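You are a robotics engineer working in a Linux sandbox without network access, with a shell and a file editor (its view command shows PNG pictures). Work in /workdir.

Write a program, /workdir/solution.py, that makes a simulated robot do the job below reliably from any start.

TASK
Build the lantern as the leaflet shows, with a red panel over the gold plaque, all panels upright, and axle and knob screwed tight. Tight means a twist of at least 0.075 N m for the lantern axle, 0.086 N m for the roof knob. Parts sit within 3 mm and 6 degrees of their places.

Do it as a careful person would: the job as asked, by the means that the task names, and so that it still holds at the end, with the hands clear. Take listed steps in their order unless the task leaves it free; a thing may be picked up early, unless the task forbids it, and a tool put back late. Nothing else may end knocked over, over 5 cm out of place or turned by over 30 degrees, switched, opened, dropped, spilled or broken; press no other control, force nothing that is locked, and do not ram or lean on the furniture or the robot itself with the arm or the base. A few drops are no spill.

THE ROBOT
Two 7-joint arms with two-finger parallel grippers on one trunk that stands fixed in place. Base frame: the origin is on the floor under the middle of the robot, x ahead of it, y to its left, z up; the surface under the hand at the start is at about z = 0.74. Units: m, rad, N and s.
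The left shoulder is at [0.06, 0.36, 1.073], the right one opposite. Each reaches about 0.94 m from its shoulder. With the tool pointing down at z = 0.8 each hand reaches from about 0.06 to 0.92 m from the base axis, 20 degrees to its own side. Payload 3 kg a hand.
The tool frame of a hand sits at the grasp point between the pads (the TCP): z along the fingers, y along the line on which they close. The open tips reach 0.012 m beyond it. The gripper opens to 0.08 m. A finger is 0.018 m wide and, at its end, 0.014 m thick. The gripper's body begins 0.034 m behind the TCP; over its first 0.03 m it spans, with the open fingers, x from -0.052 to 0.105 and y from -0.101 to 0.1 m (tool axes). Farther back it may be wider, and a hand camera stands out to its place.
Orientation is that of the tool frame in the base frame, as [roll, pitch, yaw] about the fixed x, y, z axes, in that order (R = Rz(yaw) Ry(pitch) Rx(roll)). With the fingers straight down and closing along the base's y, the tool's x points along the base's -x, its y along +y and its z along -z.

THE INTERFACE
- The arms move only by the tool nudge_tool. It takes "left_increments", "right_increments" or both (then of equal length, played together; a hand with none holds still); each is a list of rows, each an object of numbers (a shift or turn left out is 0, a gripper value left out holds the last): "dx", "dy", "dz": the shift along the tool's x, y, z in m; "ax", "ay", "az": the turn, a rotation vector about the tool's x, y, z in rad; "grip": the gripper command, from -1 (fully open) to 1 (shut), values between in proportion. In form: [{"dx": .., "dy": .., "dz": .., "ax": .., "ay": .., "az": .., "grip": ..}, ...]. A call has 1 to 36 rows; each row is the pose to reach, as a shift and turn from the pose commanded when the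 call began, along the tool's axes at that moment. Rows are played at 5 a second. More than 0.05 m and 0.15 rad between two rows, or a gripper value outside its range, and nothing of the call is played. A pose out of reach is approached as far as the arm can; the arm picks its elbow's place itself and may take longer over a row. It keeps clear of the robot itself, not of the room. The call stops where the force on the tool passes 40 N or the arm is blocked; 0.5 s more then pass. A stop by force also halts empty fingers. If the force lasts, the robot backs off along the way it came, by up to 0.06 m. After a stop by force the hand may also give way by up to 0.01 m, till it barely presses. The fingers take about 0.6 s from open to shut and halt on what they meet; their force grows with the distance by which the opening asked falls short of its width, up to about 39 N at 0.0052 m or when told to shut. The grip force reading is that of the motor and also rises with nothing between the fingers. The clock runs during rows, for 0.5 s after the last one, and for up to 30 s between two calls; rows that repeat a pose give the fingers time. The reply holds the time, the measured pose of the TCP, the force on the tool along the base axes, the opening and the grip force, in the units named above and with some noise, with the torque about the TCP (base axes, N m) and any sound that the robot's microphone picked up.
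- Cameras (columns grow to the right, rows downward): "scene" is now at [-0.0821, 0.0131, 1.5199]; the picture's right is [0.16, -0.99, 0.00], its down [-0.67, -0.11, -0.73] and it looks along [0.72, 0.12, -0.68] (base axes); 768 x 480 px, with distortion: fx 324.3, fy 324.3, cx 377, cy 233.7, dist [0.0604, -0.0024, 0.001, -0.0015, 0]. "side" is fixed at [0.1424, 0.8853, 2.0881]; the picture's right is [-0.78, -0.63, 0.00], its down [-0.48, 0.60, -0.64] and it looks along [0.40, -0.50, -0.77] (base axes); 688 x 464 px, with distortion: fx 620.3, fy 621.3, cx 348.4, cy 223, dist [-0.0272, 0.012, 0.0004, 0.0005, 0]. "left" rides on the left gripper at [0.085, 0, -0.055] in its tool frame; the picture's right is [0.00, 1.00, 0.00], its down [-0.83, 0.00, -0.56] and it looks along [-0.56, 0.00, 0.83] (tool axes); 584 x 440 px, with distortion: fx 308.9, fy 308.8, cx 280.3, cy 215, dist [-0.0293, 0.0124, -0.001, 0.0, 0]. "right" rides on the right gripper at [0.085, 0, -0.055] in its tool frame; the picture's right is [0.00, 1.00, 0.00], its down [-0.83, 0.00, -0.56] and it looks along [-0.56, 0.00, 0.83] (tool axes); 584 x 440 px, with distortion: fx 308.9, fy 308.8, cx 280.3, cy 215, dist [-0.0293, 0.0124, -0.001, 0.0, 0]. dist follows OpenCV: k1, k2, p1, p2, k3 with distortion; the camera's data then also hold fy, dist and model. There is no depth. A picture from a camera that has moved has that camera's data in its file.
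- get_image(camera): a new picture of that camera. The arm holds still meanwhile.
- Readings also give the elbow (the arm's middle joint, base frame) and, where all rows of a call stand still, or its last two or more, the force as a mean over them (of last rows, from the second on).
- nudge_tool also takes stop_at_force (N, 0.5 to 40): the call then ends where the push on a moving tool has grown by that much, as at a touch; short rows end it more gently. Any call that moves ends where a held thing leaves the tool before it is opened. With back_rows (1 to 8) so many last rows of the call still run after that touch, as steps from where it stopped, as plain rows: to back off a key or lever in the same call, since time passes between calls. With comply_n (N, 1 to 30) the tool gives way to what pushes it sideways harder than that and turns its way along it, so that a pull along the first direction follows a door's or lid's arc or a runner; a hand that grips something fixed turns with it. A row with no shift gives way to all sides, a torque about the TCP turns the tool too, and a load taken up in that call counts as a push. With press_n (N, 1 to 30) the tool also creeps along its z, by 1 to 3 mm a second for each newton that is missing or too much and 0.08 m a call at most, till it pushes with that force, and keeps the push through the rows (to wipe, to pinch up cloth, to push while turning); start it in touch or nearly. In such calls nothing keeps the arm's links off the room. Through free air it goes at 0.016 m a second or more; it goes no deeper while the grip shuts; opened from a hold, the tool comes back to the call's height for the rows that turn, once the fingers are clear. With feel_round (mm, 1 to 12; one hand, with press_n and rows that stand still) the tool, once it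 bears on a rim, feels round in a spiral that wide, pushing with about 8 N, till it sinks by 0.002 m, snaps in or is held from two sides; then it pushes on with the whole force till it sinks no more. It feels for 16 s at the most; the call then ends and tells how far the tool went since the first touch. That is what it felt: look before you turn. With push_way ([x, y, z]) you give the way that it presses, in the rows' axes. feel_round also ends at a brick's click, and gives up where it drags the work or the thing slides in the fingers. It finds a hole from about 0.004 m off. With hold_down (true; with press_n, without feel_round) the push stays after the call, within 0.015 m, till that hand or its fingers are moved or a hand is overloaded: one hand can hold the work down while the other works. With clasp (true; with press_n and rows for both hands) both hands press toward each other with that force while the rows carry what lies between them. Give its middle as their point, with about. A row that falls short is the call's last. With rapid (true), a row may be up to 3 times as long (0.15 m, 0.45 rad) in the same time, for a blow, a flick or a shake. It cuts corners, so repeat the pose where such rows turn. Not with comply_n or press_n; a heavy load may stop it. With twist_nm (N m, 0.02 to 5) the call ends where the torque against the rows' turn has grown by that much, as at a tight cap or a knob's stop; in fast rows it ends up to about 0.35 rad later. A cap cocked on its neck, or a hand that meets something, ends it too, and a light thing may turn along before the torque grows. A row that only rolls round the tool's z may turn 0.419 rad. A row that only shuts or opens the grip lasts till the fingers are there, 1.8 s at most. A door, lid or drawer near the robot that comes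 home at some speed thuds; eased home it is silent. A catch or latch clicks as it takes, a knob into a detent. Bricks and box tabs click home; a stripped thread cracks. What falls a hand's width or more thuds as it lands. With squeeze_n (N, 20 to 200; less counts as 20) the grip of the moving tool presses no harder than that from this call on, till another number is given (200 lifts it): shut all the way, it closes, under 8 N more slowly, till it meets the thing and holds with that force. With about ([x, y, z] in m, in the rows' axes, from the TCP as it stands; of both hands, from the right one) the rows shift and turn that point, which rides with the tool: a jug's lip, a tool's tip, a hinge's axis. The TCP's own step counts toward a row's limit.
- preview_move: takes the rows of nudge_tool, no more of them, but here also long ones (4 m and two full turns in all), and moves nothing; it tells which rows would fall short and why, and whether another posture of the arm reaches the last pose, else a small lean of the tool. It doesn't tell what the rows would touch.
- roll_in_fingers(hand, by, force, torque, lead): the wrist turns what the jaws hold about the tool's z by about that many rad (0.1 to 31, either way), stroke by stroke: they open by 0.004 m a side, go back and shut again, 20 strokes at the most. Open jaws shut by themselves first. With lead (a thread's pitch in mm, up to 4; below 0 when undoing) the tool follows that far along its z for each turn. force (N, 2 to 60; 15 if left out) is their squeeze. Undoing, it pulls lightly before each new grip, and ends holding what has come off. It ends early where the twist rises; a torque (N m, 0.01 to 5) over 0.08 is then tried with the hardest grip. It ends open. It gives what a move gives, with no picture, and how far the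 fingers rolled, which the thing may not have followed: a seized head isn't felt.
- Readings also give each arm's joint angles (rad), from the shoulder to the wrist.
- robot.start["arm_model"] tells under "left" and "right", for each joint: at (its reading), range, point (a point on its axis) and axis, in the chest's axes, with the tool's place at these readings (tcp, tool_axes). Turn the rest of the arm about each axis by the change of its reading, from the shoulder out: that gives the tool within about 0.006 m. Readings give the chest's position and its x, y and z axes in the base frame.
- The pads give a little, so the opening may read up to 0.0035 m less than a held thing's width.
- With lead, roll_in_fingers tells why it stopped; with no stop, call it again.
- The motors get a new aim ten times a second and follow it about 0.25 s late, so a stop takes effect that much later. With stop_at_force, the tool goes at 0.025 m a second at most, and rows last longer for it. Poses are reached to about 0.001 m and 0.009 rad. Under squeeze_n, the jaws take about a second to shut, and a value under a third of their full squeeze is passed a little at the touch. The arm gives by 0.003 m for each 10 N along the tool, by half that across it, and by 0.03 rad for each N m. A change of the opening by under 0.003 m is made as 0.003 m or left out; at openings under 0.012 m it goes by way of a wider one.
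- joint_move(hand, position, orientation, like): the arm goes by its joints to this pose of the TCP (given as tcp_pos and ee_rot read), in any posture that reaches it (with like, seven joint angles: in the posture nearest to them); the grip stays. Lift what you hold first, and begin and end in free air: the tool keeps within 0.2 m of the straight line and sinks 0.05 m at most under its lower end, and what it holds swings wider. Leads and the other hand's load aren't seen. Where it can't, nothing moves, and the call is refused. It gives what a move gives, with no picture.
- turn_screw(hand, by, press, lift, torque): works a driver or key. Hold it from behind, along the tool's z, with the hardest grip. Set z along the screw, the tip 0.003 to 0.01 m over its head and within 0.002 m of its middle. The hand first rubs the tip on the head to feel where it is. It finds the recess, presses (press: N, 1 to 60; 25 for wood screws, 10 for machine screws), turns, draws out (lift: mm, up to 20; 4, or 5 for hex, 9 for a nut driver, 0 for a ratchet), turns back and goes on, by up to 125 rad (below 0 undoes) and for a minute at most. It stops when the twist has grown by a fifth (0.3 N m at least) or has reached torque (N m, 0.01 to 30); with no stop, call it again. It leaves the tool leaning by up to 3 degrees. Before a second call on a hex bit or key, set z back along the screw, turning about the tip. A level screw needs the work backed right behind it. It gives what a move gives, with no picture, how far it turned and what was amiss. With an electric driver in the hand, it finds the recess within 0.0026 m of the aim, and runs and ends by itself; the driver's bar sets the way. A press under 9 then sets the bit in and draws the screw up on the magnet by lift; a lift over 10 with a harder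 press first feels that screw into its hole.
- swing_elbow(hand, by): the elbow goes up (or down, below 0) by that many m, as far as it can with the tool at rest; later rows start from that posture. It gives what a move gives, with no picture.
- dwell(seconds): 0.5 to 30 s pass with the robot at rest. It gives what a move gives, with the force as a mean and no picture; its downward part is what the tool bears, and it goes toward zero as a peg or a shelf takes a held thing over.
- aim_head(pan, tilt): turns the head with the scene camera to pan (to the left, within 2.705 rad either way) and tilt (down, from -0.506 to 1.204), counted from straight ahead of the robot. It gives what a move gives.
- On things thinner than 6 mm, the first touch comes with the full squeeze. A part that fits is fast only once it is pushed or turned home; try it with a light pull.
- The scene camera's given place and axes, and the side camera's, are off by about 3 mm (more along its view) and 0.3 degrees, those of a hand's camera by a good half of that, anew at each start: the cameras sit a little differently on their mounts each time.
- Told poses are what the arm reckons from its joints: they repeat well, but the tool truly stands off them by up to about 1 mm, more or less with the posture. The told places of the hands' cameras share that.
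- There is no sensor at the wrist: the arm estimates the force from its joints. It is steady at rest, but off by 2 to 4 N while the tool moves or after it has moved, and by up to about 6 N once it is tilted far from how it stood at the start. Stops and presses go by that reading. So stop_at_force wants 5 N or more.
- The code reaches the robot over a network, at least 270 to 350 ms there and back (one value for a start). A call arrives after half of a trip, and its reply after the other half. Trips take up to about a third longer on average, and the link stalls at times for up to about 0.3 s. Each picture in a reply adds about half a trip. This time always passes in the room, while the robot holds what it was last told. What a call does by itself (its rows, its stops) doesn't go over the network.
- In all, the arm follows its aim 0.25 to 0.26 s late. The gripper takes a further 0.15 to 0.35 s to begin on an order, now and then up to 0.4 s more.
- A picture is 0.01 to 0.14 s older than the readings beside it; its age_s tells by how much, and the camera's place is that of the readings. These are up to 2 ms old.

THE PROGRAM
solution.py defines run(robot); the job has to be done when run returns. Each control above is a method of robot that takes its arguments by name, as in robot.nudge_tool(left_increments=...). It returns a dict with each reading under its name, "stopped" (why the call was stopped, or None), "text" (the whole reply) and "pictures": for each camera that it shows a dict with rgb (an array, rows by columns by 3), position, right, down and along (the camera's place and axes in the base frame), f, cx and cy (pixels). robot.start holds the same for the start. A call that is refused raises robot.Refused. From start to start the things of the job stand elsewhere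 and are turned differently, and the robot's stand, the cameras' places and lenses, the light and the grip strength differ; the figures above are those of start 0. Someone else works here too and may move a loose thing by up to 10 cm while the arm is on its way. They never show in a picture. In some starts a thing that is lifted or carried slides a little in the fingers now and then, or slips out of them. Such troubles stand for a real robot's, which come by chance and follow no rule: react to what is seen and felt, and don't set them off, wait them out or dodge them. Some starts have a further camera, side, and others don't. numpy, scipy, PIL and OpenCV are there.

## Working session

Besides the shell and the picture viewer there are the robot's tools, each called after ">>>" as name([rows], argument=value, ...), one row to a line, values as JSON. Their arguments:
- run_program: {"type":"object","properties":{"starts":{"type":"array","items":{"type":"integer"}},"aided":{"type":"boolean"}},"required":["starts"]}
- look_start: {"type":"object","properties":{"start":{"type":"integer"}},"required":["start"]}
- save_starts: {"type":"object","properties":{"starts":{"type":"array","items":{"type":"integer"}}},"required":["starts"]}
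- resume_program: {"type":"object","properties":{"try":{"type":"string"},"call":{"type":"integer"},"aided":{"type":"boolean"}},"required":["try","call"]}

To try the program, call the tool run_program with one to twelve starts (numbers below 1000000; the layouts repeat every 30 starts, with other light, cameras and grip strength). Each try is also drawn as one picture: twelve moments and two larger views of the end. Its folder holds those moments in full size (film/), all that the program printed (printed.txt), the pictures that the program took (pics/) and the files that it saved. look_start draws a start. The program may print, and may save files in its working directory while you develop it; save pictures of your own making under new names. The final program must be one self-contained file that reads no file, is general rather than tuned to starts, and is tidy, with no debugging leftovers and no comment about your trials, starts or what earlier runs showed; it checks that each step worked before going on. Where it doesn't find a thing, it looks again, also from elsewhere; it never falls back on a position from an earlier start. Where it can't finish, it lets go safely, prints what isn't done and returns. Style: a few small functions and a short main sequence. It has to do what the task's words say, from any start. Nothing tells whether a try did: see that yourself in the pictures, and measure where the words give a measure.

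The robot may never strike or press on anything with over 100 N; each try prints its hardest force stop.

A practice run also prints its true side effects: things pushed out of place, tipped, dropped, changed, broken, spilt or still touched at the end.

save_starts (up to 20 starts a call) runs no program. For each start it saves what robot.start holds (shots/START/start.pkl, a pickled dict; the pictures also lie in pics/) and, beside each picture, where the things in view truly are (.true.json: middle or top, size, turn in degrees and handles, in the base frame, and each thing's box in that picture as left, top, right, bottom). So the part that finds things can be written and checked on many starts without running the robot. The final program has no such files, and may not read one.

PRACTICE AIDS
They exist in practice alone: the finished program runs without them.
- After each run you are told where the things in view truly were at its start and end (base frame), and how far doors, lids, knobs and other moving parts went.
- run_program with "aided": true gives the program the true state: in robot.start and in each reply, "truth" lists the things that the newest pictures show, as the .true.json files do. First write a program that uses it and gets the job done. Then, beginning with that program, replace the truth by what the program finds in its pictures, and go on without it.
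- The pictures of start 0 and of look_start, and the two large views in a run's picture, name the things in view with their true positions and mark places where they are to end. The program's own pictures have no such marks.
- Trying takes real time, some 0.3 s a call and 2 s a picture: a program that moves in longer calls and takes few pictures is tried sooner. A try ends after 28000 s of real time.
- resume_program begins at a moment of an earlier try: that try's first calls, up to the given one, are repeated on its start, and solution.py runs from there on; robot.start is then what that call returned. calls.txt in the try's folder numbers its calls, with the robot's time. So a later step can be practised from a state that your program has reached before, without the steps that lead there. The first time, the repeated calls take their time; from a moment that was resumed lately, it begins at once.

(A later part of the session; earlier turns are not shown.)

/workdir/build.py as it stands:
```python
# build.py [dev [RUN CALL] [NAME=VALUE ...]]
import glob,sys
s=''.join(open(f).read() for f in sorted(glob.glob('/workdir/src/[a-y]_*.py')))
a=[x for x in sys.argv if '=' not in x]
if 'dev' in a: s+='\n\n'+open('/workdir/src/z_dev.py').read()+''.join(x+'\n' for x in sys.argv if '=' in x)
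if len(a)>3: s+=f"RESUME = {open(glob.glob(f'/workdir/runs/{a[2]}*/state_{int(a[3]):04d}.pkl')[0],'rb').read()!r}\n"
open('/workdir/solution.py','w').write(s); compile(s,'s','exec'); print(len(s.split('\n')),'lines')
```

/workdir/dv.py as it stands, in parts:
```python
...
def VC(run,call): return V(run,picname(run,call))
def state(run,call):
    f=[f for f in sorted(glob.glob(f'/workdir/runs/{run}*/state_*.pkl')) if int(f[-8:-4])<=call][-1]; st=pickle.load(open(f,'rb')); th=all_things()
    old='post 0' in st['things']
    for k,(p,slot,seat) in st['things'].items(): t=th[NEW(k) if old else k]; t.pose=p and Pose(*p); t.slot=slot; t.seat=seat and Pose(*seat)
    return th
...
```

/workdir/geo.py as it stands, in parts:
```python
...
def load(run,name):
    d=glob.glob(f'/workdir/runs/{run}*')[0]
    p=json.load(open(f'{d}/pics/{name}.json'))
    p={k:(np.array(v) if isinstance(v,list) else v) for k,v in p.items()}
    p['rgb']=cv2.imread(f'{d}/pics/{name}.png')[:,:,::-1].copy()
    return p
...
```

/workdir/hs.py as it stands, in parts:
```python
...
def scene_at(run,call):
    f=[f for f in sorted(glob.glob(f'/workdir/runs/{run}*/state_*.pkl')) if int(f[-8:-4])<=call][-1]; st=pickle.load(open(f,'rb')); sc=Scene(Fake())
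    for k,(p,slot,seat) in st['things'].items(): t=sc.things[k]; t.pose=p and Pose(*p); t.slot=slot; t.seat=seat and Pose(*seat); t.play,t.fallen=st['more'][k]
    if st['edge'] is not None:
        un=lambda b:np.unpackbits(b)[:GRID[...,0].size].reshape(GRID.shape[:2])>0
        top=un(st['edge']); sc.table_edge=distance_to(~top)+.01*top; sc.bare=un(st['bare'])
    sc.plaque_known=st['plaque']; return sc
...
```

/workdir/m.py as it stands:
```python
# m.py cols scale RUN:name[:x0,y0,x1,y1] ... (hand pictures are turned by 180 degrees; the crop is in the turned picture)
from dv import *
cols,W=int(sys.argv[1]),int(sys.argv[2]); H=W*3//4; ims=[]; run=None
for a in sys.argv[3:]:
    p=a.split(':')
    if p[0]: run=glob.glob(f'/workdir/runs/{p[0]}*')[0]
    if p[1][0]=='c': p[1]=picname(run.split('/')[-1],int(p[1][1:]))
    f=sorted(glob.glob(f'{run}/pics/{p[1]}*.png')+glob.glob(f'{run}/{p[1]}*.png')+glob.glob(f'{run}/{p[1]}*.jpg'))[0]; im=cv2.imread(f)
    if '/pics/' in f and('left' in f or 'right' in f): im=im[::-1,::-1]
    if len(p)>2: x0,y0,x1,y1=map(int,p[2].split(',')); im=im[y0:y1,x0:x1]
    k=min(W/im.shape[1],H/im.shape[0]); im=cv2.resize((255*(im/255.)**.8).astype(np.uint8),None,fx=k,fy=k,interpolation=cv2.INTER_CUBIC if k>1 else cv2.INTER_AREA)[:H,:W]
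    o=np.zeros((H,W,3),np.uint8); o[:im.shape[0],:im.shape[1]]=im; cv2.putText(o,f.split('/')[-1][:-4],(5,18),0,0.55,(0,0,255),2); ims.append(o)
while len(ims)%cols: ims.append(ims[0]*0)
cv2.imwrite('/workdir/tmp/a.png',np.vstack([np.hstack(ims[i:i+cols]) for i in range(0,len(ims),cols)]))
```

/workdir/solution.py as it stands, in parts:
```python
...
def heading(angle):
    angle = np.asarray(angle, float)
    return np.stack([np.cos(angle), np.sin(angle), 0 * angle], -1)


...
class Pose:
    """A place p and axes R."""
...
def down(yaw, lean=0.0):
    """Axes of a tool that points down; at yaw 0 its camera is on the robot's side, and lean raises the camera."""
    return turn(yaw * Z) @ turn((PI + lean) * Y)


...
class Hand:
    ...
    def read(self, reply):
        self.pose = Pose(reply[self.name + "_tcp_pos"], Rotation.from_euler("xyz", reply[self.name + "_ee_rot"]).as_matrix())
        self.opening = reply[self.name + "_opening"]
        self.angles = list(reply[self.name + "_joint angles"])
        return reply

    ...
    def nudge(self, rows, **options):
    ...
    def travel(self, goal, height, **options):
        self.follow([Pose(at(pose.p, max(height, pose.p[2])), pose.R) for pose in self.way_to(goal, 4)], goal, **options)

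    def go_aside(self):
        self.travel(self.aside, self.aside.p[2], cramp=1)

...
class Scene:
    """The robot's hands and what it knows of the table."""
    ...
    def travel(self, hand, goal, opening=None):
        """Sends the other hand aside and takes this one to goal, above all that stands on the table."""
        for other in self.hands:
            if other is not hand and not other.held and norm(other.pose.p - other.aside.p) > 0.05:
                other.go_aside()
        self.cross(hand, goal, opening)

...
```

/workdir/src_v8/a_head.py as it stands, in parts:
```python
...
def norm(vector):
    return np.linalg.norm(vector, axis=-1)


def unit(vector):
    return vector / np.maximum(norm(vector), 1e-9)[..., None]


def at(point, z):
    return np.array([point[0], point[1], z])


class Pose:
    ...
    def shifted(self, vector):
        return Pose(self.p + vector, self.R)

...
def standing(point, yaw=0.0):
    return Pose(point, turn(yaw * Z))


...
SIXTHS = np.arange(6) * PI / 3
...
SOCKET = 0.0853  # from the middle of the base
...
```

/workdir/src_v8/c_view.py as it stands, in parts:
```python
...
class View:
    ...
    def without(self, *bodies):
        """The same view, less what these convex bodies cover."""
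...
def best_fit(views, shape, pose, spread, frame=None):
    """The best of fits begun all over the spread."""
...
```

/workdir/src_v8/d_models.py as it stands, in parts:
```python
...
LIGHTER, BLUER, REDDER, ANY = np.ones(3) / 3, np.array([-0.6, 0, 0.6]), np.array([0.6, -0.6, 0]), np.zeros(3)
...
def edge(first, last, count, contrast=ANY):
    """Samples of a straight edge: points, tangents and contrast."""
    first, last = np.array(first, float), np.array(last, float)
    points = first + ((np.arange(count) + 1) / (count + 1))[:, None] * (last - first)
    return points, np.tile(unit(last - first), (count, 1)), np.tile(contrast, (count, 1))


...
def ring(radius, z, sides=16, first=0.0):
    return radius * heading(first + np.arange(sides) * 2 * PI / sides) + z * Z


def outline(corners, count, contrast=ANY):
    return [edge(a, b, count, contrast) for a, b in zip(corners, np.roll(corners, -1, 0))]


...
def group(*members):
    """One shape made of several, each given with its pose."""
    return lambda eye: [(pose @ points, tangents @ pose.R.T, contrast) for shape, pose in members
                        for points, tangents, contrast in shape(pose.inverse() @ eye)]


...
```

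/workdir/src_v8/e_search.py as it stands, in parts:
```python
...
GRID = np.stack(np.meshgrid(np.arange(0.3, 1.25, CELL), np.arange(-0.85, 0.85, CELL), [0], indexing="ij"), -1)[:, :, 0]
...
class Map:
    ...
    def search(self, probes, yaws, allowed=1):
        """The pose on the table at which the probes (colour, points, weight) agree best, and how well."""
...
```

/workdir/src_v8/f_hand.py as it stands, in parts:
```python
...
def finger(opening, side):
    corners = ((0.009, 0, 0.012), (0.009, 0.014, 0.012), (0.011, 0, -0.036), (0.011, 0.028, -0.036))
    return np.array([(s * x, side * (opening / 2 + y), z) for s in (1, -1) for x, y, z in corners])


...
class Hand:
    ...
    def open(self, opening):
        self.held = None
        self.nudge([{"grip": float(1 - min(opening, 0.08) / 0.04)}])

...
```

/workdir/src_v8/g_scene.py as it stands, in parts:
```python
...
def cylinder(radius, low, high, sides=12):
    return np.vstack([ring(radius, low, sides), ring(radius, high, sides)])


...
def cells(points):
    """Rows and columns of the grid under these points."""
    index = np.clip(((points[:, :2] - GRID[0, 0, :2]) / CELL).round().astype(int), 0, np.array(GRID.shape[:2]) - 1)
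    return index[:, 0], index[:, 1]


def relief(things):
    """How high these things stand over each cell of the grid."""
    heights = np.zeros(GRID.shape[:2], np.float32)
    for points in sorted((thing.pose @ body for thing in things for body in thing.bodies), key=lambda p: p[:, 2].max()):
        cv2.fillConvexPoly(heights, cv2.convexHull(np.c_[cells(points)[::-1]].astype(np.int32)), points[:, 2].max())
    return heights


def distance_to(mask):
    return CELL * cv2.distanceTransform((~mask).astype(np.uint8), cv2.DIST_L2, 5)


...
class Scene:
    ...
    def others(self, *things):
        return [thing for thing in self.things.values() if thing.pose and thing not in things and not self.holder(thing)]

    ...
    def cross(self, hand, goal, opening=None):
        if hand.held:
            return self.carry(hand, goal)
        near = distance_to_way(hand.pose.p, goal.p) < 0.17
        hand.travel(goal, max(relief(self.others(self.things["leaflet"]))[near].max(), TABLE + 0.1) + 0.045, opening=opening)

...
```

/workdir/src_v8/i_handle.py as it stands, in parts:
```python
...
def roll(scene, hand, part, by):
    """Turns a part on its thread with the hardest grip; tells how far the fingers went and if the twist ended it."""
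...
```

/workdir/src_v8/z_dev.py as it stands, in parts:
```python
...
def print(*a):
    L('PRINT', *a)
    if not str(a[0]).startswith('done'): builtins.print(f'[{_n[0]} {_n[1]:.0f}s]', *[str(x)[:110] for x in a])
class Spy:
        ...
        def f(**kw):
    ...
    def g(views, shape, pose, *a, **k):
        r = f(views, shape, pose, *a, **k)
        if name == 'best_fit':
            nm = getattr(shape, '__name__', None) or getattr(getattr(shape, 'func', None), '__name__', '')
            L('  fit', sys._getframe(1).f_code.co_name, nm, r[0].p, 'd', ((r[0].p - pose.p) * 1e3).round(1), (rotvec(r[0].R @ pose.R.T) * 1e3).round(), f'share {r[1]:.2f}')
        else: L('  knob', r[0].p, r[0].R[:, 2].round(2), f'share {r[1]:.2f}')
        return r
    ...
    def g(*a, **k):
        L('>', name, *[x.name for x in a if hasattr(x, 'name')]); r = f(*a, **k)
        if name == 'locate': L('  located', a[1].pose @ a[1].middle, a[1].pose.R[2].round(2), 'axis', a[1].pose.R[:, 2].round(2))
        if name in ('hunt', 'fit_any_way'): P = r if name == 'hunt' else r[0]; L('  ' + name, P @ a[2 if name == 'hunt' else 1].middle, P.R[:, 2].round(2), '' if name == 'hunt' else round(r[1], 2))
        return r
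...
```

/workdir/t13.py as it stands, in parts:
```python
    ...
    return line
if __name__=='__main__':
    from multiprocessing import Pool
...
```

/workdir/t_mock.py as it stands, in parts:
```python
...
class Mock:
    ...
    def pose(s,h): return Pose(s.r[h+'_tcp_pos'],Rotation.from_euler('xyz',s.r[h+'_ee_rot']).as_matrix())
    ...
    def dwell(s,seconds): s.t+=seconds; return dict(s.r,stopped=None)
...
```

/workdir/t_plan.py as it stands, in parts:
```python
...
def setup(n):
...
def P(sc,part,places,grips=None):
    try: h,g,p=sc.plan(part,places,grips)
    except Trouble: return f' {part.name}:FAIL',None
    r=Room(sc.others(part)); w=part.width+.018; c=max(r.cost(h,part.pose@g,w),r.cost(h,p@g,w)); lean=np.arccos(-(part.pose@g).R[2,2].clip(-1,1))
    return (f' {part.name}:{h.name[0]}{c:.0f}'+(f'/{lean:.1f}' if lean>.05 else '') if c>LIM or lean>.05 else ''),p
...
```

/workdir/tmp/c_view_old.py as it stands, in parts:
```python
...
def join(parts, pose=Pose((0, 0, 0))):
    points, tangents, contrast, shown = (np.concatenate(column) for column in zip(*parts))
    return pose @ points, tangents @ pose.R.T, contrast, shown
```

View /workdir/tmp/a.png

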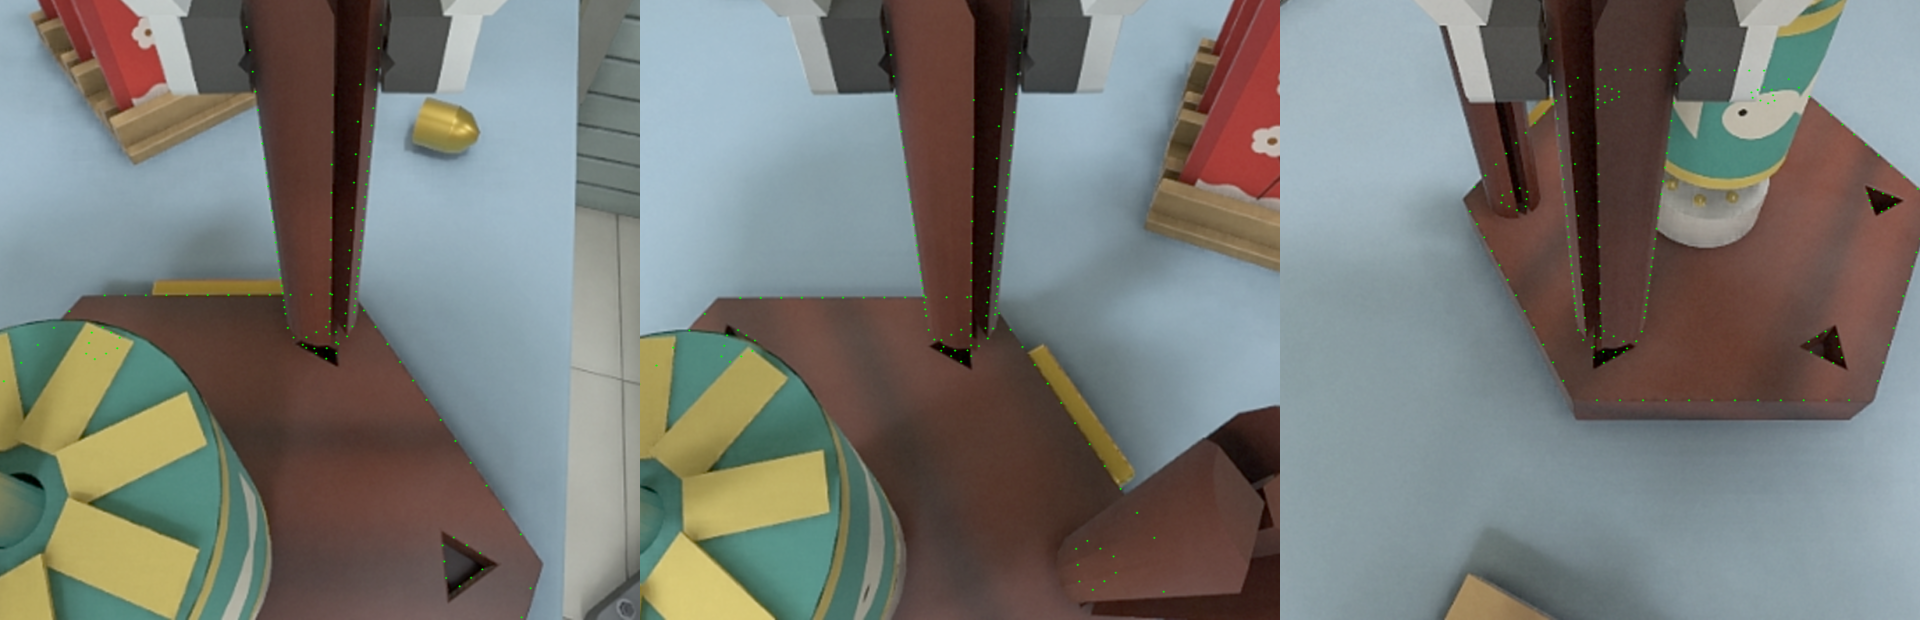

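```bash
cd /workdir && python build.py >/dev/null && cat >> solution.py <<'E'

def run(robot):
    scene = Scene(robot); h = scene.hands[0]; dice = np.random.default_rng(1); out = []
    scene.hands[1].go_aside()
    for spot in ((0.64, 0.09, 0.97), (0.70, -0.05, 0.97)):
        h.travel(Pose(spot, down(0.3)), 1.05)
        for n in (1, 4):
            for k in range(14):
                size = (0.0005, 0.001, 0.002)[k % 3]; d = size * heading(dice.uniform(0, 7)); a = h.pose.p.copy(); s = d @ h.pose.R
                h.nudge([dict(dx=s[0], dy=s[1], dz=s[2])] * n); b = h.pose.p.copy()
                h.read(robot.dwell(seconds=1)); out.append(np.r_[n, size, d, b - a, h.pose.p - a])
    np.save('steps.npy', np.array(out))
E
```

```text
(no output)
```

>>> run_program(starts=[0], aided=true)

```text
start 0: the program ran to its end; ended at 188 s after 115 calls; force stops 0; side effects: none; picture: runs/030_start0/film.png
truly, at the start (base frame, m): lantern base middle [0.862, 0.076, 0.759], turned -101.0 degrees; ring lamp middle [0.609, 0.21, 0.75], turned -122.0 degrees; carp drum middle [0.669, 0.007, 0.775], turned 178.0 degrees; grooved post middle [0.662, 0.505, 0.817], turned 0.0 degrees; grooved post middle [0.662, 0.43, 0.817], turned 0.0 degrees; grooved post middle [0.662, 0.355, 0.817], turned 0.0 degrees; grooved post middle [0.728, 0.505, 0.817], turned 0.0 degrees; grooved post middle [0.728, 0.43, 0.817], turned 0.0 degrees; grooved post middle [0.728, 0.355, 0.817], turned 0.0 degrees; red silk panel middle [0.67, -0.136, 0.809], turned -101.0 degrees; yellow silk panel middle [0.65, -0.244, 0.809], turned -101.0 degrees; red silk panel middle [0.721, -0.146, 0.809], turned -101.0 degrees; yellow silk panel middle [0.701, -0.254, 0.809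], turned -101.0 degrees; red silk panel middle [0.772, -0.155, 0.809], turned -101.0 degrees; yellow silk panel middle [0.747, -0.263, 0.809], turned -101.0 degrees; lantern roof middle [0.949, 0.404, 0.767], turned 79.0 degrees
truly, at the end (base frame, m): lantern base middle [0.862, 0.076, 0.759], turned -101.0 degrees; ring lamp middle [0.609, 0.21, 0.75], turned -122.0 degrees; carp drum middle [0.669, 0.007, 0.775], turned 178.0 degrees; grooved post middle [0.662, 0.505, 0.817], turned 0.0 degrees; grooved post middle [0.662, 0.43, 0.817], turned 0.0 degrees; grooved post middle [0.662, 0.355, 0.817], turned 0.0 degrees; grooved post middle [0.728, 0.505, 0.817], turned 0.0 degrees; grooved post middle [0.728, 0.43, 0.817], turned 0.0 degrees; grooved post middle [0.728, 0.355, 0.817], turned 0.0 degrees; red silk panel middle [0.67, -0.136, 0.809], turned -101.0 degrees; yellow silk panel middle [0.65, -0.244, 0.809], turned -101.0 degrees; red silk panel middle [0.721, -0.146, 0.809], turned -101.0 degrees; yellow silk panel middle [0.701, -0.254, 0.809], turned -101.0 degrees; red silk panel middle [0.772, -0.155, 0.809], turned -101.0 degrees; yellow silk panel middle [0.747, -0.263, 0.809], turned -101.0 degrees; lantern roof middle [0.949, 0.404, 0.767], turned 79.0 degrees
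```

```bash
cd /workdir && python -c "
import numpy as np
np.set_printoptions(precision=2,suppress=True,linewidth=150)
a=np.load('runs/030_start0/steps.npy'); a[:,1:]*=1e3
print(a[:14,[0,1,2,3,5,6,7,8,9,10]]); print(a[14:28,[0,1,2,3,5,6,7,8,9,10]])
for n in (1,4):
  for s in (.5,1,2):
    b=a[(a[:,0]==n)&(abs(a[:,1]-s)<.01)]; d=b[:,2:4]; m=b[:,5:7]; print(n,s,'gain',((d*m).sum(1)/s**2).mean().round(2),'rms err',np.sqrt(((m-d)**2).sum(1).mean()).round(2),'drift',np.sqrt(((b[:,8:10]-m)**2).sum(1).mean()).round(2))
for blk in a.reshape(4,14,-1):
    e=np.cumsum(blk[:,8:10]-blk[:,2:4],0); print('cum err sd',e.std(0), 'corr with dir',((e-e.mean(0))*blk[:,2:4]/blk[:,1:2]).sum(1).mean())
"
```

```text
[[ 1.    0.5  -0.45 -0.21  0.    0.4   0.4   0.    0.4   0.4 ]
 [ 1.    1.    0.93  0.36  0.8   0.2   0.2   0.8   0.2   0.1 ]
 [ 1.    2.    1.07  1.69  1.1   1.4   0.2   1.1   1.4   0.1 ]
 [ 1.    0.5   0.47  0.17  0.    0.    0.    0.    0.    0.  ]
 [ 1.    1.   -0.57  0.82 -0.1   1.1  -0.1  -0.1   1.    0.  ]
 [ 1.    2.   -1.97  0.35 -1.9   0.9  -0.2  -2.1   0.6   0.1 ]
 [ 1.    0.5   0.44 -0.23  0.    0.    0.    0.    0.    0.  ]
 [ 1.    1.   -0.96  0.27  0.    0.    0.    0.    0.    0.  ]
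 [ 1.    2.   -1.52 -1.3  -1.6  -1.3  -0.1  -1.7  -1.3  -0.1 ]
 [ 1.    0.5   0.49  0.1   0.    0.    0.    0.    0.    0.  ]
 [ 1.    1.    0.53 -0.85  0.3  -1.   -0.1   0.3  -1.   -0.1 ]
 [ 1.    2.   -1.62 -1.17 -0.7  -1.2  -0.1  -0.7  -1.2  -0.1 ]
 [ 1.    0.5  -0.34  0.37  0.    0.    0.    0.    0.    0.  ]
 [ 1.    1.    0.72 -0.69  0.    0.    0.    0.    0.    0.  ]]
[[ 4.    0.5  -0.26  0.43  0.    0.    0.    0.    0.    0.  ]
 [ 4.    1.   -1.   -0.03 -1.   -0.1   0.1  -1.   -0.1   0.1 ]
 [ 4.    2.    1.18  1.61  0.5   1.8  -0.2   0.5   1.8  -0.2 ]
 [ 4.    0.5  -0.47  0.16  0.    0.    0.    0.    0.    0.  ]
 [ 4.    1.    0.15  0.99  0.    0.8   0.    0.    0.8   0.  ]
 [ 4.    2.   -0.52  1.93 -0.3   1.8   0.1  -0.3   1.8   0.1 ]
 [ 4.    0.5   0.26 -0.43  0.    0.    0.    0.    0.1   0.  ]
 [ 4.    1.   -0.38  0.92 -0.3   0.8   0.3  -0.3   0.8   0.3 ]
 [ 4.    2.   -1.94 -0.5  -1.8  -0.3  -0.3  -1.8  -0.3  -0.3 ]
 [ 4.    0.5   0.42  0.27  0.    0.    0.   -0.1   0.    0.  ]
 [ 4.    1.    0.9   0.43  1.3   0.6   0.    1.3   0.6   0.  ]
 [ 4.    2.    0.71 -1.87  0.9  -2.1   0.4   0.9  -2.1   0.4 ]
 [ 4.    0.5  -0.4  -0.3   0.    0.    0.    0.    0.    0.  ]
 [ 4.    1.   -0.36  0.93 -0.9   1.1  -0.2  -0.9   1.1  -0.2 ]]
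1 0.5 gain -0.3 rms err 0.77 drift 0.0
1 1 gain 0.76 rms err 0.69 drift 0.06
1 2 gain 0.93 rms err 0.59 drift 0.17
4 0.5 gain 0.16 rms err 0.54 drift 0.04
4 1 gain 0.99 rms err 0.63 drift 0.04
4 2 gain 1.01 rms err 0.41 drift 0.05
cum err sd [0.36 0.24] corr with dir -0.261764920667594
cum err sd [0.25 0.19] corr with dir -0.14678793595503253
cum err sd [0.23 0.36] corr with dir -0.12229528444594122
cum err sd [0.3  0.32] corr with dir -0.1685051714695999
```

```bash
cd /workdir && sed -n 1,40p t_plan.py; cat > t16.py <<'E'
src=open('t_plan.py').read().split("def P(")[0]; exec(src)
def ws(scene,A,B):
    here = scene.base.pose.p
    reach = np.max([norm(GRID[..., :2] - hand.shoulder[:2]) for hand in scene.hands], 0)
    gap = distance_to(relief([thing for thing in scene.others(scene.base) if thing.name in ("block", "comb", "roof")]) > 0)
    spots = GRID.reshape(-1, 3)
    narrowest = np.min([gap[cells(here + part * (spots - here))] for part in np.linspace(0.15, 1, 12)], 0).reshape(gap.shape)
    cost = (norm(GRID[..., :2] - here[:2]) + 8 * (reach - 0.675).clip(0) + A*(reach-.695).clip(0) + 6 * (0.135 - gap).clip(0)
            + 40 * (0.115 - narrowest).clip(0) + B * (0.1 - scene.table_edge).clip(0))
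    k=cost.argmin(); g=spots[k]; return '(%.3f %.3f) r%.3f gap%.3f nar%.3f edge%.3f'%(*g[:2],reach.flat[k],gap.flat[k],narrowest.flat[k],scene.table_edge.flat[k])
for n in range(30):
    sc=setup(n); a,b=ws(sc,0,40),ws(sc,60,15); print(n,sc.base.pose.p[:2].round(2),a,'|',b if a!=b else '')
E
python t16.py
```

```text
exec(open('t_search.py').read().split("if __name__")[0])
class Fake:
    def __init__(s,n): s.start=pickle.load(open(f'shots/{n}/start.pkl','rb'))
def setup(n):
    sc=Scene(Fake(n)); ch=Map(views_start(n)); find_table(sc,ch); T=truth(n); th=sc.things
    tp=lambda t:standing(at(t['centre'],TABLE),np.radians(t['yaw']))
    b=tp(T('base')[0]); sc.put(sc.base,Pose(b@(0,.004,0),b.R)); th['roof'].pose=tp(T('lantern roof')[0])
    y=np.radians(T('post')[0]['yaw']); sc.put(th['block'],standing(at(np.mean([t['centre'] for t in T('post')],0)-.0325*heading(y+PI/2),TABLE),y))
    sc.put(th['comb'],standing(at(np.mean([t['centre'] for t in T('silk')],0),TABLE),np.radians(T('silk')[0]['yaw'])))
    for k in('drum','leaflet','lamp','knob'):
        allowed=(sc.table_edge>0)&(relief(sc.others())==0)
        if k in('drum','lamp') and T(k): th[k].pose=tp(T(k)[0]); continue
        P,score=ch.search(*LOOKS[k][:2],allowed); th[k].pose=P
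        if score<LOOKS[k][2]: print(n,'weak',k,round(score,2),P.p)
    th['knob'].pose=Pose(th['knob'].pose.p+.0122*Z,turn(n*Z)@LYING)
    return sc
def P(sc,part,places,grips=None):
    try: h,g,p=sc.plan(part,places,grips)
    except Trouble: return f' {part.name}:FAIL',None
    r=Room(sc.others(part)); w=part.width+.018; c=max(r.cost(h,part.pose@g,w),r.cost(h,p@g,w)); lean=np.arccos(-(part.pose@g).R[2,2].clip(-1,1))
    return (f' {part.name}:{h.name[0]}{c:.0f}'+(f'/{lean:.1f}' if lean>.05 else '') if c>LIM or lean>.05 else ''),p
LIM=4
ims=[]
for n in (map(int,sys.argv[1:]) if sys.argv[1:] else range(30)):
    t=time.time(); sc=setup(n); th=sc.things; here=sc.base.pose.p; goal=working_spot(sc); line=f'{n} move {norm((goal-here)[:2]):.2f} reach {max(norm((goal-h.shoulder)[:2]) for h in sc.hands):.3f}'
    def pic():
        im=np.dstack([(sc.table_edge>0)*90+sc.bare*60]*3).astype(np.uint8); h=relief(sc.others()); im[h>0]=np.c_[(h[h>0]-.74)*1200,255-(h[h>0]-.74)*1200,0*h[h>0]+80].clip(0,255); return im
    im0=pic()
    if norm((goal-here)[:2])>.015:
        off=distance_to_way(here,goal)
        for k in('drum','lamp','knob'):
            part=th[k]
            if off[cells(part.pose.p[None])]<.155:
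                l,p=P(sc,part,same_way_up(part,free_spots(sc,part,off>.19)),top_grips(part)); line+=' park '+k[0]+l
                if p: part.pose=p
        sc.put(sc.base,Pose(goal,sc.base.pose.R))
    im=pic(); im[im0[...,2]==80]//=2; im[(im0[...,2]==80)]+=np.uint8([0,0,120]); ims.append(cv2.putText(im[20:200,30:-30][::-1,::-1].copy(),str(n),(3,18),0,.6,(255,255,255),2))
    def do(part,seats,final=None):
        global line
        l,p=P(sc,part,[sc.base.pose@s for s in seats]); line+=l; seat=sc.base.pose.inverse()@p if p else seats[0]
0 [0.87 0.08] (0.640 0.042) r0.706 gap0.136 nar0.136 edge0.102 | (0.636 0.026) r0.693 gap0.121 nar0.121 edge0.098
1 [ 0.69 -0.04] (0.604 -0.038) r0.674 gap0.136 nar0.136 edge0.154 | 
2 [ 0.74 -0.05] (0.612 -0.026) r0.674 gap0.138 nar0.138 edge0.166 | 
3 [0.77 0.05] (0.624 0.010) r0.675 gap0.135 nar0.134 edge0.178 | 
4 [0.63 0.03] (0.616 0.022) r0.675 gap0.140 nar0.136 edge0.170 | 
5 [0.75 0.13] (0.552 0.126) r0.692 gap0.135 nar0.128 edge0.102 | 
6 [ 0.83 -0.08] (0.628 -0.002) r0.674 gap0.136 nar0.136 edge0.130 | 
7 [0.75 0.01] (0.628 0.002) r0.674 gap0.168 nar0.168 edge0.186 | 
8 [ 0.85 -0.08] (0.624 -0.010) r0.675 gap0.138 nar0.138 edge0.134 | 
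9 [ 0.77 -0.08] (0.572 -0.078) r0.674 gap0.136 nar0.136 edge0.118 | 
10 [0.79 0.02] (0.628 0.002) r0.674 gap0.148 nar0.126 edge0.186 | 
11 [ 0.84 -0.04] (0.628 -0.002) r0.674 gap0.152 nar0.143 edge0.130 | 
12 [ 0.8  -0.03] (0.628 -0.002) r0.674 gap0.177 nar0.177 edge0.186 | 
13 [0.81 0.04] (0.628 0.002) r0.674 gap0.158 nar0.158 edge0.178 | 
14 [ 0.86 -0.01] (0.628 -0.002) r0.674 gap0.169 nar0.150 edge0.134 | 
15 [0.74 0.04] (0.616 0.022) r0.675 gap0.140 nar0.140 edge0.170 | 
16 [ 0.77 -0.  ] (0.628 -0.002) r0.674 gap0.192 nar0.164 edge0.130 | 
17 [ 0.72 -0.1 ] (0.596 -0.050) r0.675 gap0.142 nar0.142 edge0.158 | 
18 [0.83 0.02] (0.628 0.002) r0.674 gap0.154 nar0.136 edge0.138 | 
19 [0.86 0.03] (0.652 0.002) r0.694 gap0.178 nar0.160 edge0.102 | 
20 [ 0.75 -0.08] (0.572 -0.078) r0.674 gap0.136 nar0.132 edge0.134 | 
21 [0.68 0.  ] (0.628 0.002) r0.674 gap0.151 nar0.151 edge0.178 | 
22 [0.88 0.04] (0.640 0.002) r0.684 gap0.171 nar0.168 edge0.102 | 
23 [0.75 0.02] (0.628 0.002) r0.674 gap0.154 nar0.153 edge0.182 | 
24 [ 0.73 -0.05] (0.624 -0.010) r0.675 gap0.136 nar0.136 edge0.182 | 
25 [0.75 0.03] (0.628 0.002) r0.674 gap0.164 nar0.164 edge0.190 | 
26 [ 0.79 -0.11] (0.596 -0.050) r0.675 gap0.140 nar0.140 edge0.154 | 
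27 [0.81 0.16] (0.588 0.058) r0.673 gap0.136 nar0.136 edge0.142 | 
28 [0.77 0.  ] (0.628 0.002) r0.674 gap0.160 nar0.144 edge0.182 | 
29 [0.76 0.07] (0.608 0.034) r0.675 gap0.138 nar0.117 edge0.158 | 
```

```bash
cd /workdir && W=150 ./l 029_start120 5 60 'drag|fit st base|done' ; cat > t14.py <<'E'
from hs import *
exec(open('t16.py').read().split('exec(src)')[1].split('for n in')[0])
import glob
for run in sorted(glob.glob('runs/02[489]*')):
    run=run[5:]; cs=sorted(int(f[-8:-4]) for f in glob.glob(f'runs/{run}/state_*'))
    if len(cs)<3: continue
    sc=scene_at(run,cs[1]); s2=scene_at(run,cs[2]); print(run[4:],ws(sc,0,40),'|',ws(sc,60,15),'| ended',s2.base.pose.p[:2].round(3),'%.3f'%max(norm((s2.base.pose.p-h.shoulder)[:2]) for h in sc.hands))
E
python t14.py; python m.py 2 800 029_start120:film/04 :c5
```

```text
[5 7s] PRINT done: finding the parts
[30 80s] > drag base
[38 100s] PRINT done: bringing the base within reachTraceback (most recent call last):
  File "/workdir/t14.py", line 7, in <module>
    sc=scene_at(run,cs[1]); s2=scene_at(run,cs[2]); print(run[4:],ws(sc,0,40),'|',ws(sc,60,15),'| ended',s2.base.pose.p[:2].round(3),'%.3f'%max(norm((s2.base.pose.p-h.shoulder)[:2]) for h in sc.hands))
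  File "/workdir/hs.py", line 7, in scene_at
    for k,(p,slot,seat) in st['things'].items(): t=sc.things[k]; t.pose=p and Pose(*p); t.slot=slot; t.seat=seat and Pose(*seat); t.play,t.fallen=st['more'][k]
                                                                                                                                                  ~~^^^^^^^^
KeyError: 'more'
```

View /workdir/tmp/a.png

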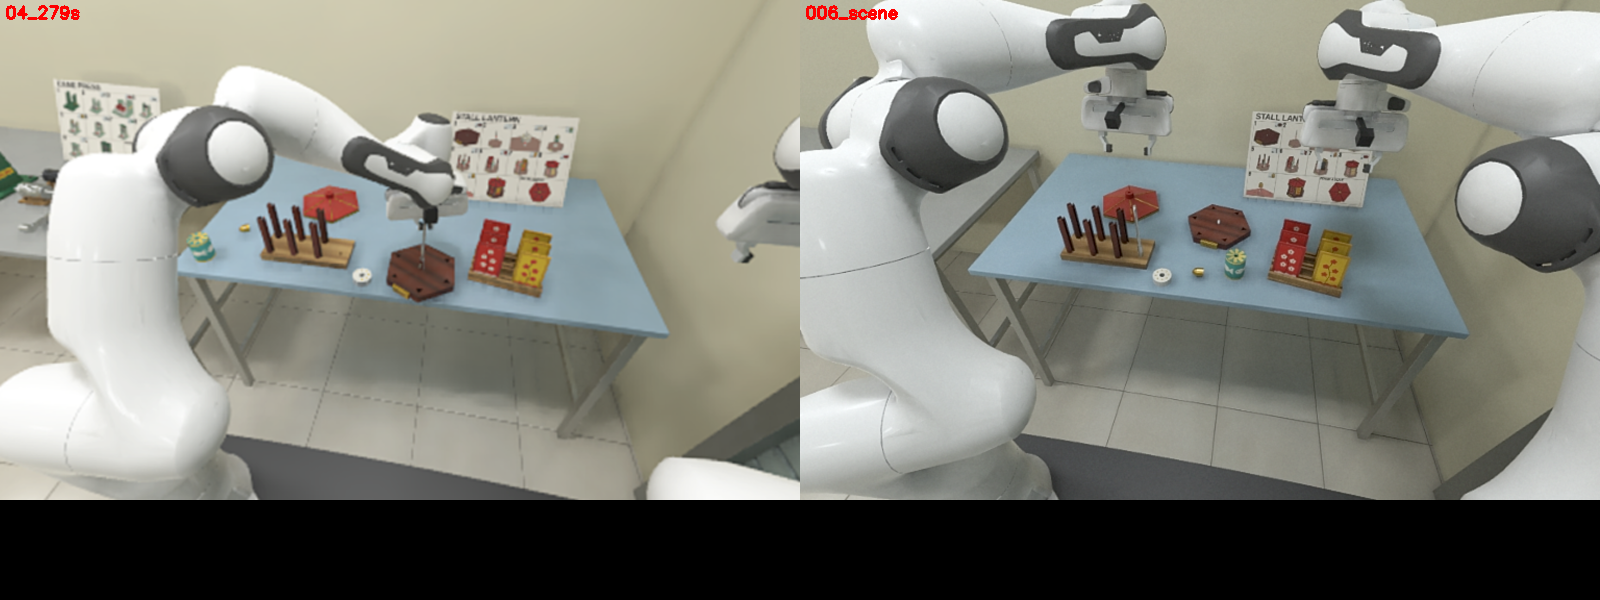

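```bash
cd /workdir && cat > t15.py <<'E'
import glob,re,collections,numpy as np
R=collections.defaultdict(list)
for f in sorted(glob.glob('runs/02[4-9]*/log.txt')):
    L=open(f).read().split('\n'); run=f.split('/')[1][9:]; cur=None; seq=[]; foot=None; last=None
    for l in L:
        m=re.search(r'fit see_held (\w+) \[([^\]]*)\]',l)
        if m: cur=m.group(1).replace('_shape',''); off=last-float(m.group(2).split()[2])
        m=re.search(r"nudge \w \d+ (\{.*\})? ?\[([^\]]*)\]",l)
        if m:
            last=float(m.group(2).replace(',',' ').split()[2])
            if "'stop_at_force': 8" in l or 'feel' in l: seq.append(('F' if 'feel' in l else '')+'%.1f'%((last-off-.74)*1e3)+('t' if 'changed by' in l else ''))
            elif seq: R[cur].append(run+':'+','.join(seq)); seq=[]
for k,v in R.items(): print(k,len(v),' '.join(x if ',' in x else x.split(':')[1] for x in v))
E
python t15.py
```

```text
axle 12 37:35.5t,34.8t,F24.0 51:35.7t,25.0 25.5 102:35.7t,35.6t,F34.6,33.6t,F19.5 25.4 79:35.8t,25.0t 26.1 26.1t 109:35.7t,34.8t,F24.7,24.7t,F24.6,24.6,F24.7,24.7,F24.7,24.7,F24.8 27.7t 24.9 132:34.7t,24.1
lamp 10 167.0 167.7 168.5 167.9 168.5 167.7 168.2 167.3 168.1 167.7
drum 10 120.6 123.1 122.3 122.5 122.1 122.2 121.7 121.3 121.7 122.7
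post 63 10.6 9.6 10.7 9.4 37:24.2t,F9.3 9.0 10.9t 9.6 9.4 9.4 8.7 9.3t 10.1 9.6 10.3 55:20.7t,9.7 10.2 10.1 10.7 10.6 9.9 9.9 9.7 10.4 10.5 10.1 10.1 79:23.7t,10.6 10.1 79:23.6t,10.2 10.5 79:23.7t,10.1 79:24.1t,23.7t,F7.4 9.9 9.7 10.3 90:20.5t,10.7 10.6 10.4 106:25.3t,F11.4 106:23.0t,22.8t,F11.8 106:25.5t,F11.4 11.4 10.9 106:22.4t,22.1t,F11.1 8.8 9.5 9.0 9.4 9.7 109:19.9t,19.7t,F9.4 10.5 9.1 9.9 120:20.6t,10.2 9.7 10.2 132:20.7t,10.4 9.8 132:23.7t,23.6t,F21.4,21.2t,F18.8,18.6t,F16.3,16.2t,F13.9,13.8t,F11.6 10.0 10.4 132:19.9t,9.9
panel 44 69.4 67.2 67.8 68.8 67.8 68.4 71.0 69.1 69.4 66.3 69.7 68.4 70.6 67.1 69.2 69.1 70.0 67.3 67.6 68.7 68.7 68.4 68.8 68.8 68.5 69.1 68.4 73.7 67.6 68.0 68.9 68.2 68.2 67.8 68.4 67.7 68.6 69.7 68.6 66.4 68.8 68.7 120:149.2t,149.0t,F89.3,67.8 120:148.8t,147.2t,F84.6,67.8
roof 3 37:181.9t,181.9t,F155.7,139.8 141.6t 109:180.3t,139.3
knob 3 205.0 202.2 201.0
```

```bash
cd /workdir && cat > t17.py <<'E'
# post insertions: re-fit with variants, relative offset foot-socket at the look, and where the tool was when it went in
from hs import *
import dv
def cases():
    for f in sorted(glob.glob('runs/02[4-9]*/log.txt')):
        run=f.split('/')[1]; L=open(f).read().split('\n'); c=None
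        for l in L:
            n=re.match(r'\[(\d+)',l)
            if not n: continue
            m=re.search(r'fit see_held post_shape \[([^\]]*)\] d \[([^\]]*)\]',l)
            if m and (c is None or c['call']!=int(n.group(1))): c=dict(run=run,call=int(n.group(1)),P=np.array(m.group(1).split(),float)-np.array(m.group(2).split(),float)/1e3,tcp=[],touch=0,feel=0)
            m=re.search(r'fit see_lantern base_shape \[([^\]]*)\] d \[([^\]]*)\]',l)
            if m and c: c['B']=np.array(m.group(1).split(),float)
            m=re.search(r"nudge (\w) \d+ (\{.*\})? ?\[([^\]]*)\]",l)
            if m and c:
                p=np.array(m.group(3).replace(',',' ').split(),float); c['hand']=m.group(1)
                if "'stop_at_force': 8" in l or 'feel' in l: c['end']=p; c['touch']+='changed by' in l and p[2]>.882; c['feel']+='feel' in l
                elif 'end' in c:
                    if 'B' in c: yield c
                    c=None
                else: c['start']=p
def old_base(eye):
    sockets = [outline(ring(0.0102, 0.022, 3, a) + SOCKET * heading(a), 3, LIGHTER) for a in SIXTHS]
    return sum(sockets, outline(ring(0.1097, 0.022, 6), 12, BLUER))
def new_base(eye):
    corners=ring(0.1097, 0.022, 6)
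    rim=[edge(a+k*(b-a),a+(k+.23)*(b-a),6,BLUER) for a,b in zip(corners,np.roll(corners,-1,0)) for k in (0,.77)]
    return sum([outline(ring(0.0102, 0.022, 3, a) + SOCKET * heading(a), 4, LIGHTER) for a in SIXTHS],rim)
def one(c):
    v=VC(c['run'],c['call']); th=state(c['run'],c['call']); B=standing(c['B'],th['base'].pose.yaw); tool=v.tool
    k=np.argmin([norm((B@(SOCKET*heading(a))-c['P'])[:2]) for a in SIXTHS]); P=standing(c['P'],B.yaw+SIXTHS[k]); sock=at(SOCKET*heading(SIXTHS[k]),.022)
    out=unit(np.cross(tool.R[:,1],Z)); frame=Pose(tool.p,np.c_[out,np.cross(Z,out),Z]); res=[]
    hid=[tool@finger(.0235,s) for s in(1,-1)]+[P@cylinder(.012,0,.139)]; more=[t.pose@b for t in th.values() if t.seat and t.name!='axle' for b in t.bodies]
    feet=[best_fit([v],post_shape,P,s,frame)[0].p for s in((.001,.0004,.0015,.004,.01,.02),(.002,.001,.002,.01,.02,.03))]+[P.p]
    socks=[best_fit([vv],sh,B,(.003,.003,.0005,.002,.002,.025)) for vv,sh in((v.without(*hid),old_base),(v.without(*hid,*more),new_base))]
    return c,tool,np.array(feet),np.array([s[0]@sock for s in socks]),[s[1] for s in socks]
if __name__=='__main__':
    from multiprocessing import Pool
    R=Pool(4).map(one,list(cases())); pickle.dump([(c,t.p,t.R,f,s,sh) for c,t,f,s,sh in R],open('tmp/posts.pkl','wb')); print(len(R))
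E
time python t17.py; cat > t18.py <<'E'
import pickle,numpy as np
np.set_printoptions(precision=1,suppress=True,linewidth=200)
R=pickle.load(open('tmp/posts.pkl','rb')); E=[]
for c,p,Rm,f,s,sh in R:
    def miss(tcp): return np.array([[((f[i]+tcp-p-s[j])@Rm)[:2]*1e3 for j in(0,1)] for i in range(3)])
    a,b=miss(c['start']),miss(c['end']); E.append((a,b,c['touch'],c['feel']))
    if c['touch']: print(c['run'][9:],c['call'],c['hand'],'T',c['touch'],'F',c['feel'],'start',a[0,0],a[0,1],a[1,1],a[2,1],'end',b[0,0],b[0,1],b[1,1],b[2,1],np.round(sh,1))
A=np.array([e[0] for e in E]);B=np.array([e[1] for e in E]);T=np.array([e[2]>0 for e in E])
for i in range(3):
  for j in(0,1): print(i,j,'clean: mean',A[~T,i,j].mean(0),'sd',A[~T,i,j].std(0),'| touch start |d|',np.linalg.norm(A[T,i,j],axis=1).mean().round(2),'end mean',B[T,i,j].mean(0),B[T,i,j].std(0))
E
python t18.py
```

```text
63
37 173 l T 1 F 1 start [0.4 0.7] [0.5 0.6] [0.6 0.6] [0.8 0.5] end [0.1 1. ] [0.2 0.9] [0.3 0.8] [0.5 0.8] [0.3 0.2]
55 178 l T 1 F 0 start [-0.4 -0.8] [-0.3 -0.8] [-0.4 -1.1] [-0.9 -0.4] end [-0.6 -0.6] [-0.5 -0.7] [-0.6 -0.9] [-1.1 -0.2] [0.4 0.2]
79 290 l T 1 F 0 start [-0.2  1.4] [-0.2  1.5] [1.  1.6] [-0.6  1. ] end [-0.1  1.1] [-0.2  1.1] [1.  1.2] [-0.5  0.7] [0.7 0.9]
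79 317 l T 1 F 0 start [0.7 1. ] [0.8 0.9] [0.8 0.9] [-0.1  0.7] end [0.7 1. ] [0.8 0.9] [0.8 0.9] [-0.1  0.7] [0.4 0.2]
79 344 l T 1 F 0 start [-1.5  0.2] [-1.9 -0.3] [-2.1 -0.3] [-2.2  0.1] end [-1.3  0.1] [-1.8 -0.4] [-1.9 -0.4] [-2.  0.] [0.5 0.5]
79 359 l T 2 F 1 start [-0.9  0.6] [-1.   0.7] [-0.2  0.9] [-1.5  1.3] end [-0.2  1.6] [-0.3  1.7] [0.5 1.9] [-0.8  2.2] [0.3 0.4]
90 203 l T 1 F 0 start [0.3 0.2] [-0.1  0.4] [-0.1  0.4] [-0.   0.4] end [0.2 0.2] [-0.2  0.4] [-0.1  0.4] [-0.1  0.5] [0.3 0.2]
106 112 l T 1 F 1 start [0.4 0.1] [ 0.3 -0. ] [ 0.2 -0.1] [-1.7  0.5] end [ 3.7 -1. ] [ 3.7 -1.1] [ 3.6 -1.1] [ 1.7 -0.6] [0.4 0.5]
106 126 l T 2 F 1 start [-0.1  0. ] [-0.1  0.1] [ 0.6 -0. ] [-1.2  0.8] end [-0.2  0.6] [-0.2  0.7] [0.5 0.5] [-1.4  1.3] [0.3 0.2]
106 141 l T 1 F 1 start [0.2 1.1] [-0.3  0.3] [-0.4  0.4] [-1.1  1. ] end [2. 2.] [1.5 1.3] [1.4 1.3] [0.7 1.9] [0.5 0.5]
106 179 l T 2 F 1 start [ 0.  -0.1] [-0.2  0.3] [0.7 0. ] [-0.7  0.9] end [-0.2 -0.3] [-0.4 -0. ] [ 0.5 -0.3] [-0.9  0.6] [0.4 0.4]
109 210 l T 2 F 1 start [-1.1  0.3] [-1.1  0.2] [-0.5  0. ] [-1.6  0.2] end [-1.3  1.6] [-1.4  1.6] [-0.8  1.4] [-1.8  1.5] [0.4 0.3]
120 155 l T 1 F 0 start [-0.7 -0.4] [-0.8 -0.4] [-0.5 -0.5] [-0.7 -1.1] end [-0.3 -0.3] [-0.3 -0.3] [-0.1 -0.3] [-0.3 -1. ] [0.3 0.2]
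132 149 l T 1 F 0 start [0.3 0.8] [0.3 0.7] [0.4 0.7] [-0.8  0.4] end [0.3 0.5] [0.3 0.3] [0.3 0.4] [-0.9  0.1] [0.4 0.5]
132 176 l T 5 F 5 start [-1.4 -0.6] [-1.4 -0.5] [-0.9 -0.7] [-1.8 -0. ] end [-1.6 -1.9] [-1.6 -1.9] [-1.1 -2. ] [-2.  -1.4] [0.7 0.9]
132 263 l T 1 F 0 start [-0.9 -0.1] [-1.1 -0.3] [-0.7 -1.2] [-1.6 -0.9] end [-0.8 -0.2] [-1.  -0.4] [-0.6 -1.3] [-1.4 -1. ] [0.5 0.7]
0 0 clean: mean [ 0.1 -0.1] sd [0.8 0.4] | touch start |d| 0.88 end mean [0.  0.3] [1.3 1. ]
0 1 clean: mean [ 0.1 -0.2] sd [0.8 0.5] | touch start |d| 0.91 end mean [-0.1  0.3] [1.3 1. ]
1 0 clean: mean [ 0.7 -0.2] sd [1.  0.6] | touch start |d| 0.96 end mean [0.4 0.2] [1.2 1.1]
1 1 clean: mean [ 0.8 -0.3] sd [1.1 0.7] | touch start |d| 0.94 end mean [0.2 0.2] [1.2 1.1]
2 0 clean: mean [-0.2 -0.1] sd [0.8 0.7] | touch start |d| 1.3 end mean [-0.5  0.5] [1.  1.1]
2 1 clean: mean [-0.2 -0.1] sd [0.8 0.7] | touch start |d| 1.34 end mean [-0.6  0.4] [1. 1.]
real	0m21.447s
user	0m41.987s
sys	0m0.302s
```

```bash
cd /workdir && cat > t19.py <<'E'
exec(open('t17.py').read().split('def one')[0])
def one(c):
    v=VC(c['run'],c['call']); th=state(c['run'],c['call']); B=standing(c['B'],th['base'].pose.yaw); tool=v.tool; dice=np.random.default_rng(c['call'])
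    P=standing(c['P']); hid=[tool@finger(.0235,s) for s in(1,-1)]+[P@cylinder(.012,0,.139)]; out=[]
    for d in (0*Z,dice.uniform(.015,.04)*heading(dice.uniform(0,7)),dice.uniform(.04,.1)*heading(dice.uniform(0,7))):
        more=[(t.pose@b)+d for t in th.values() if t.seat and t.name!='axle' for b in t.bodies]
        out.append([best_fit([vv],sh,B.shifted(d),(.003,.003,.0005,.002,.002,.025))[1] for vv,sh in((v.without(*hid),old_base),(v.without(*hid),new_base),(v.without(*hid,*more),new_base))])
    return out
from multiprocessing import Pool
R=np.array(Pool(4).map(one,list(cases())))
for j,n in enumerate(('old','new','new masked')): print(n,'true',np.sort(R[:,0,j])[:8].round(2),'false near',np.sort(R[:,1,j])[-8:].round(2),'far',np.sort(R[:,2,j])[-4:].round(2))
E
python t19.py; grep -h 'fit see_lantern' runs/02[4-9]*/log.txt | awk '{print $5, $NF}' | sort | awk '{a[$1]=a[$1]" "$2} END{for(k in a) print k, substr(a[k],1,90)}'
```

```text
old true [0.3  0.3  0.31 0.32 0.32 0.33 0.33 0.34] false near [0.18 0.18 0.18 0.19 0.2  0.21 0.22 0.25] far [0.11 0.13 0.13 0.15]
new true [0.14 0.17 0.2  0.2  0.22 0.22 0.23 0.25] false near [0.14 0.14 0.14 0.15 0.16 0.16 0.17 0.18] far [0.13 0.15 0.17 0.19]
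new masked true [0.13 0.19 0.19 0.19 0.19 0.19 0.21 0.21] false near [0.14 0.14 0.14 0.15 0.16 0.17 0.25 0.42] far [0.13 0.13 0.16 0.22]
<lambda>  0.20 0.24 0.27 0.30 0.31 0.32 0.34 0.36 0.38 0.40 0.42 0.42 0.43 0.43 0.43 0.43 0.44 0.44
base_shape  0.30 0.31 0.31 0.32 0.32 0.33 0.34 0.34 0.34 0.34 0.35 0.35 0.35 0.36 0.36 0.37 0.37 0.37
```

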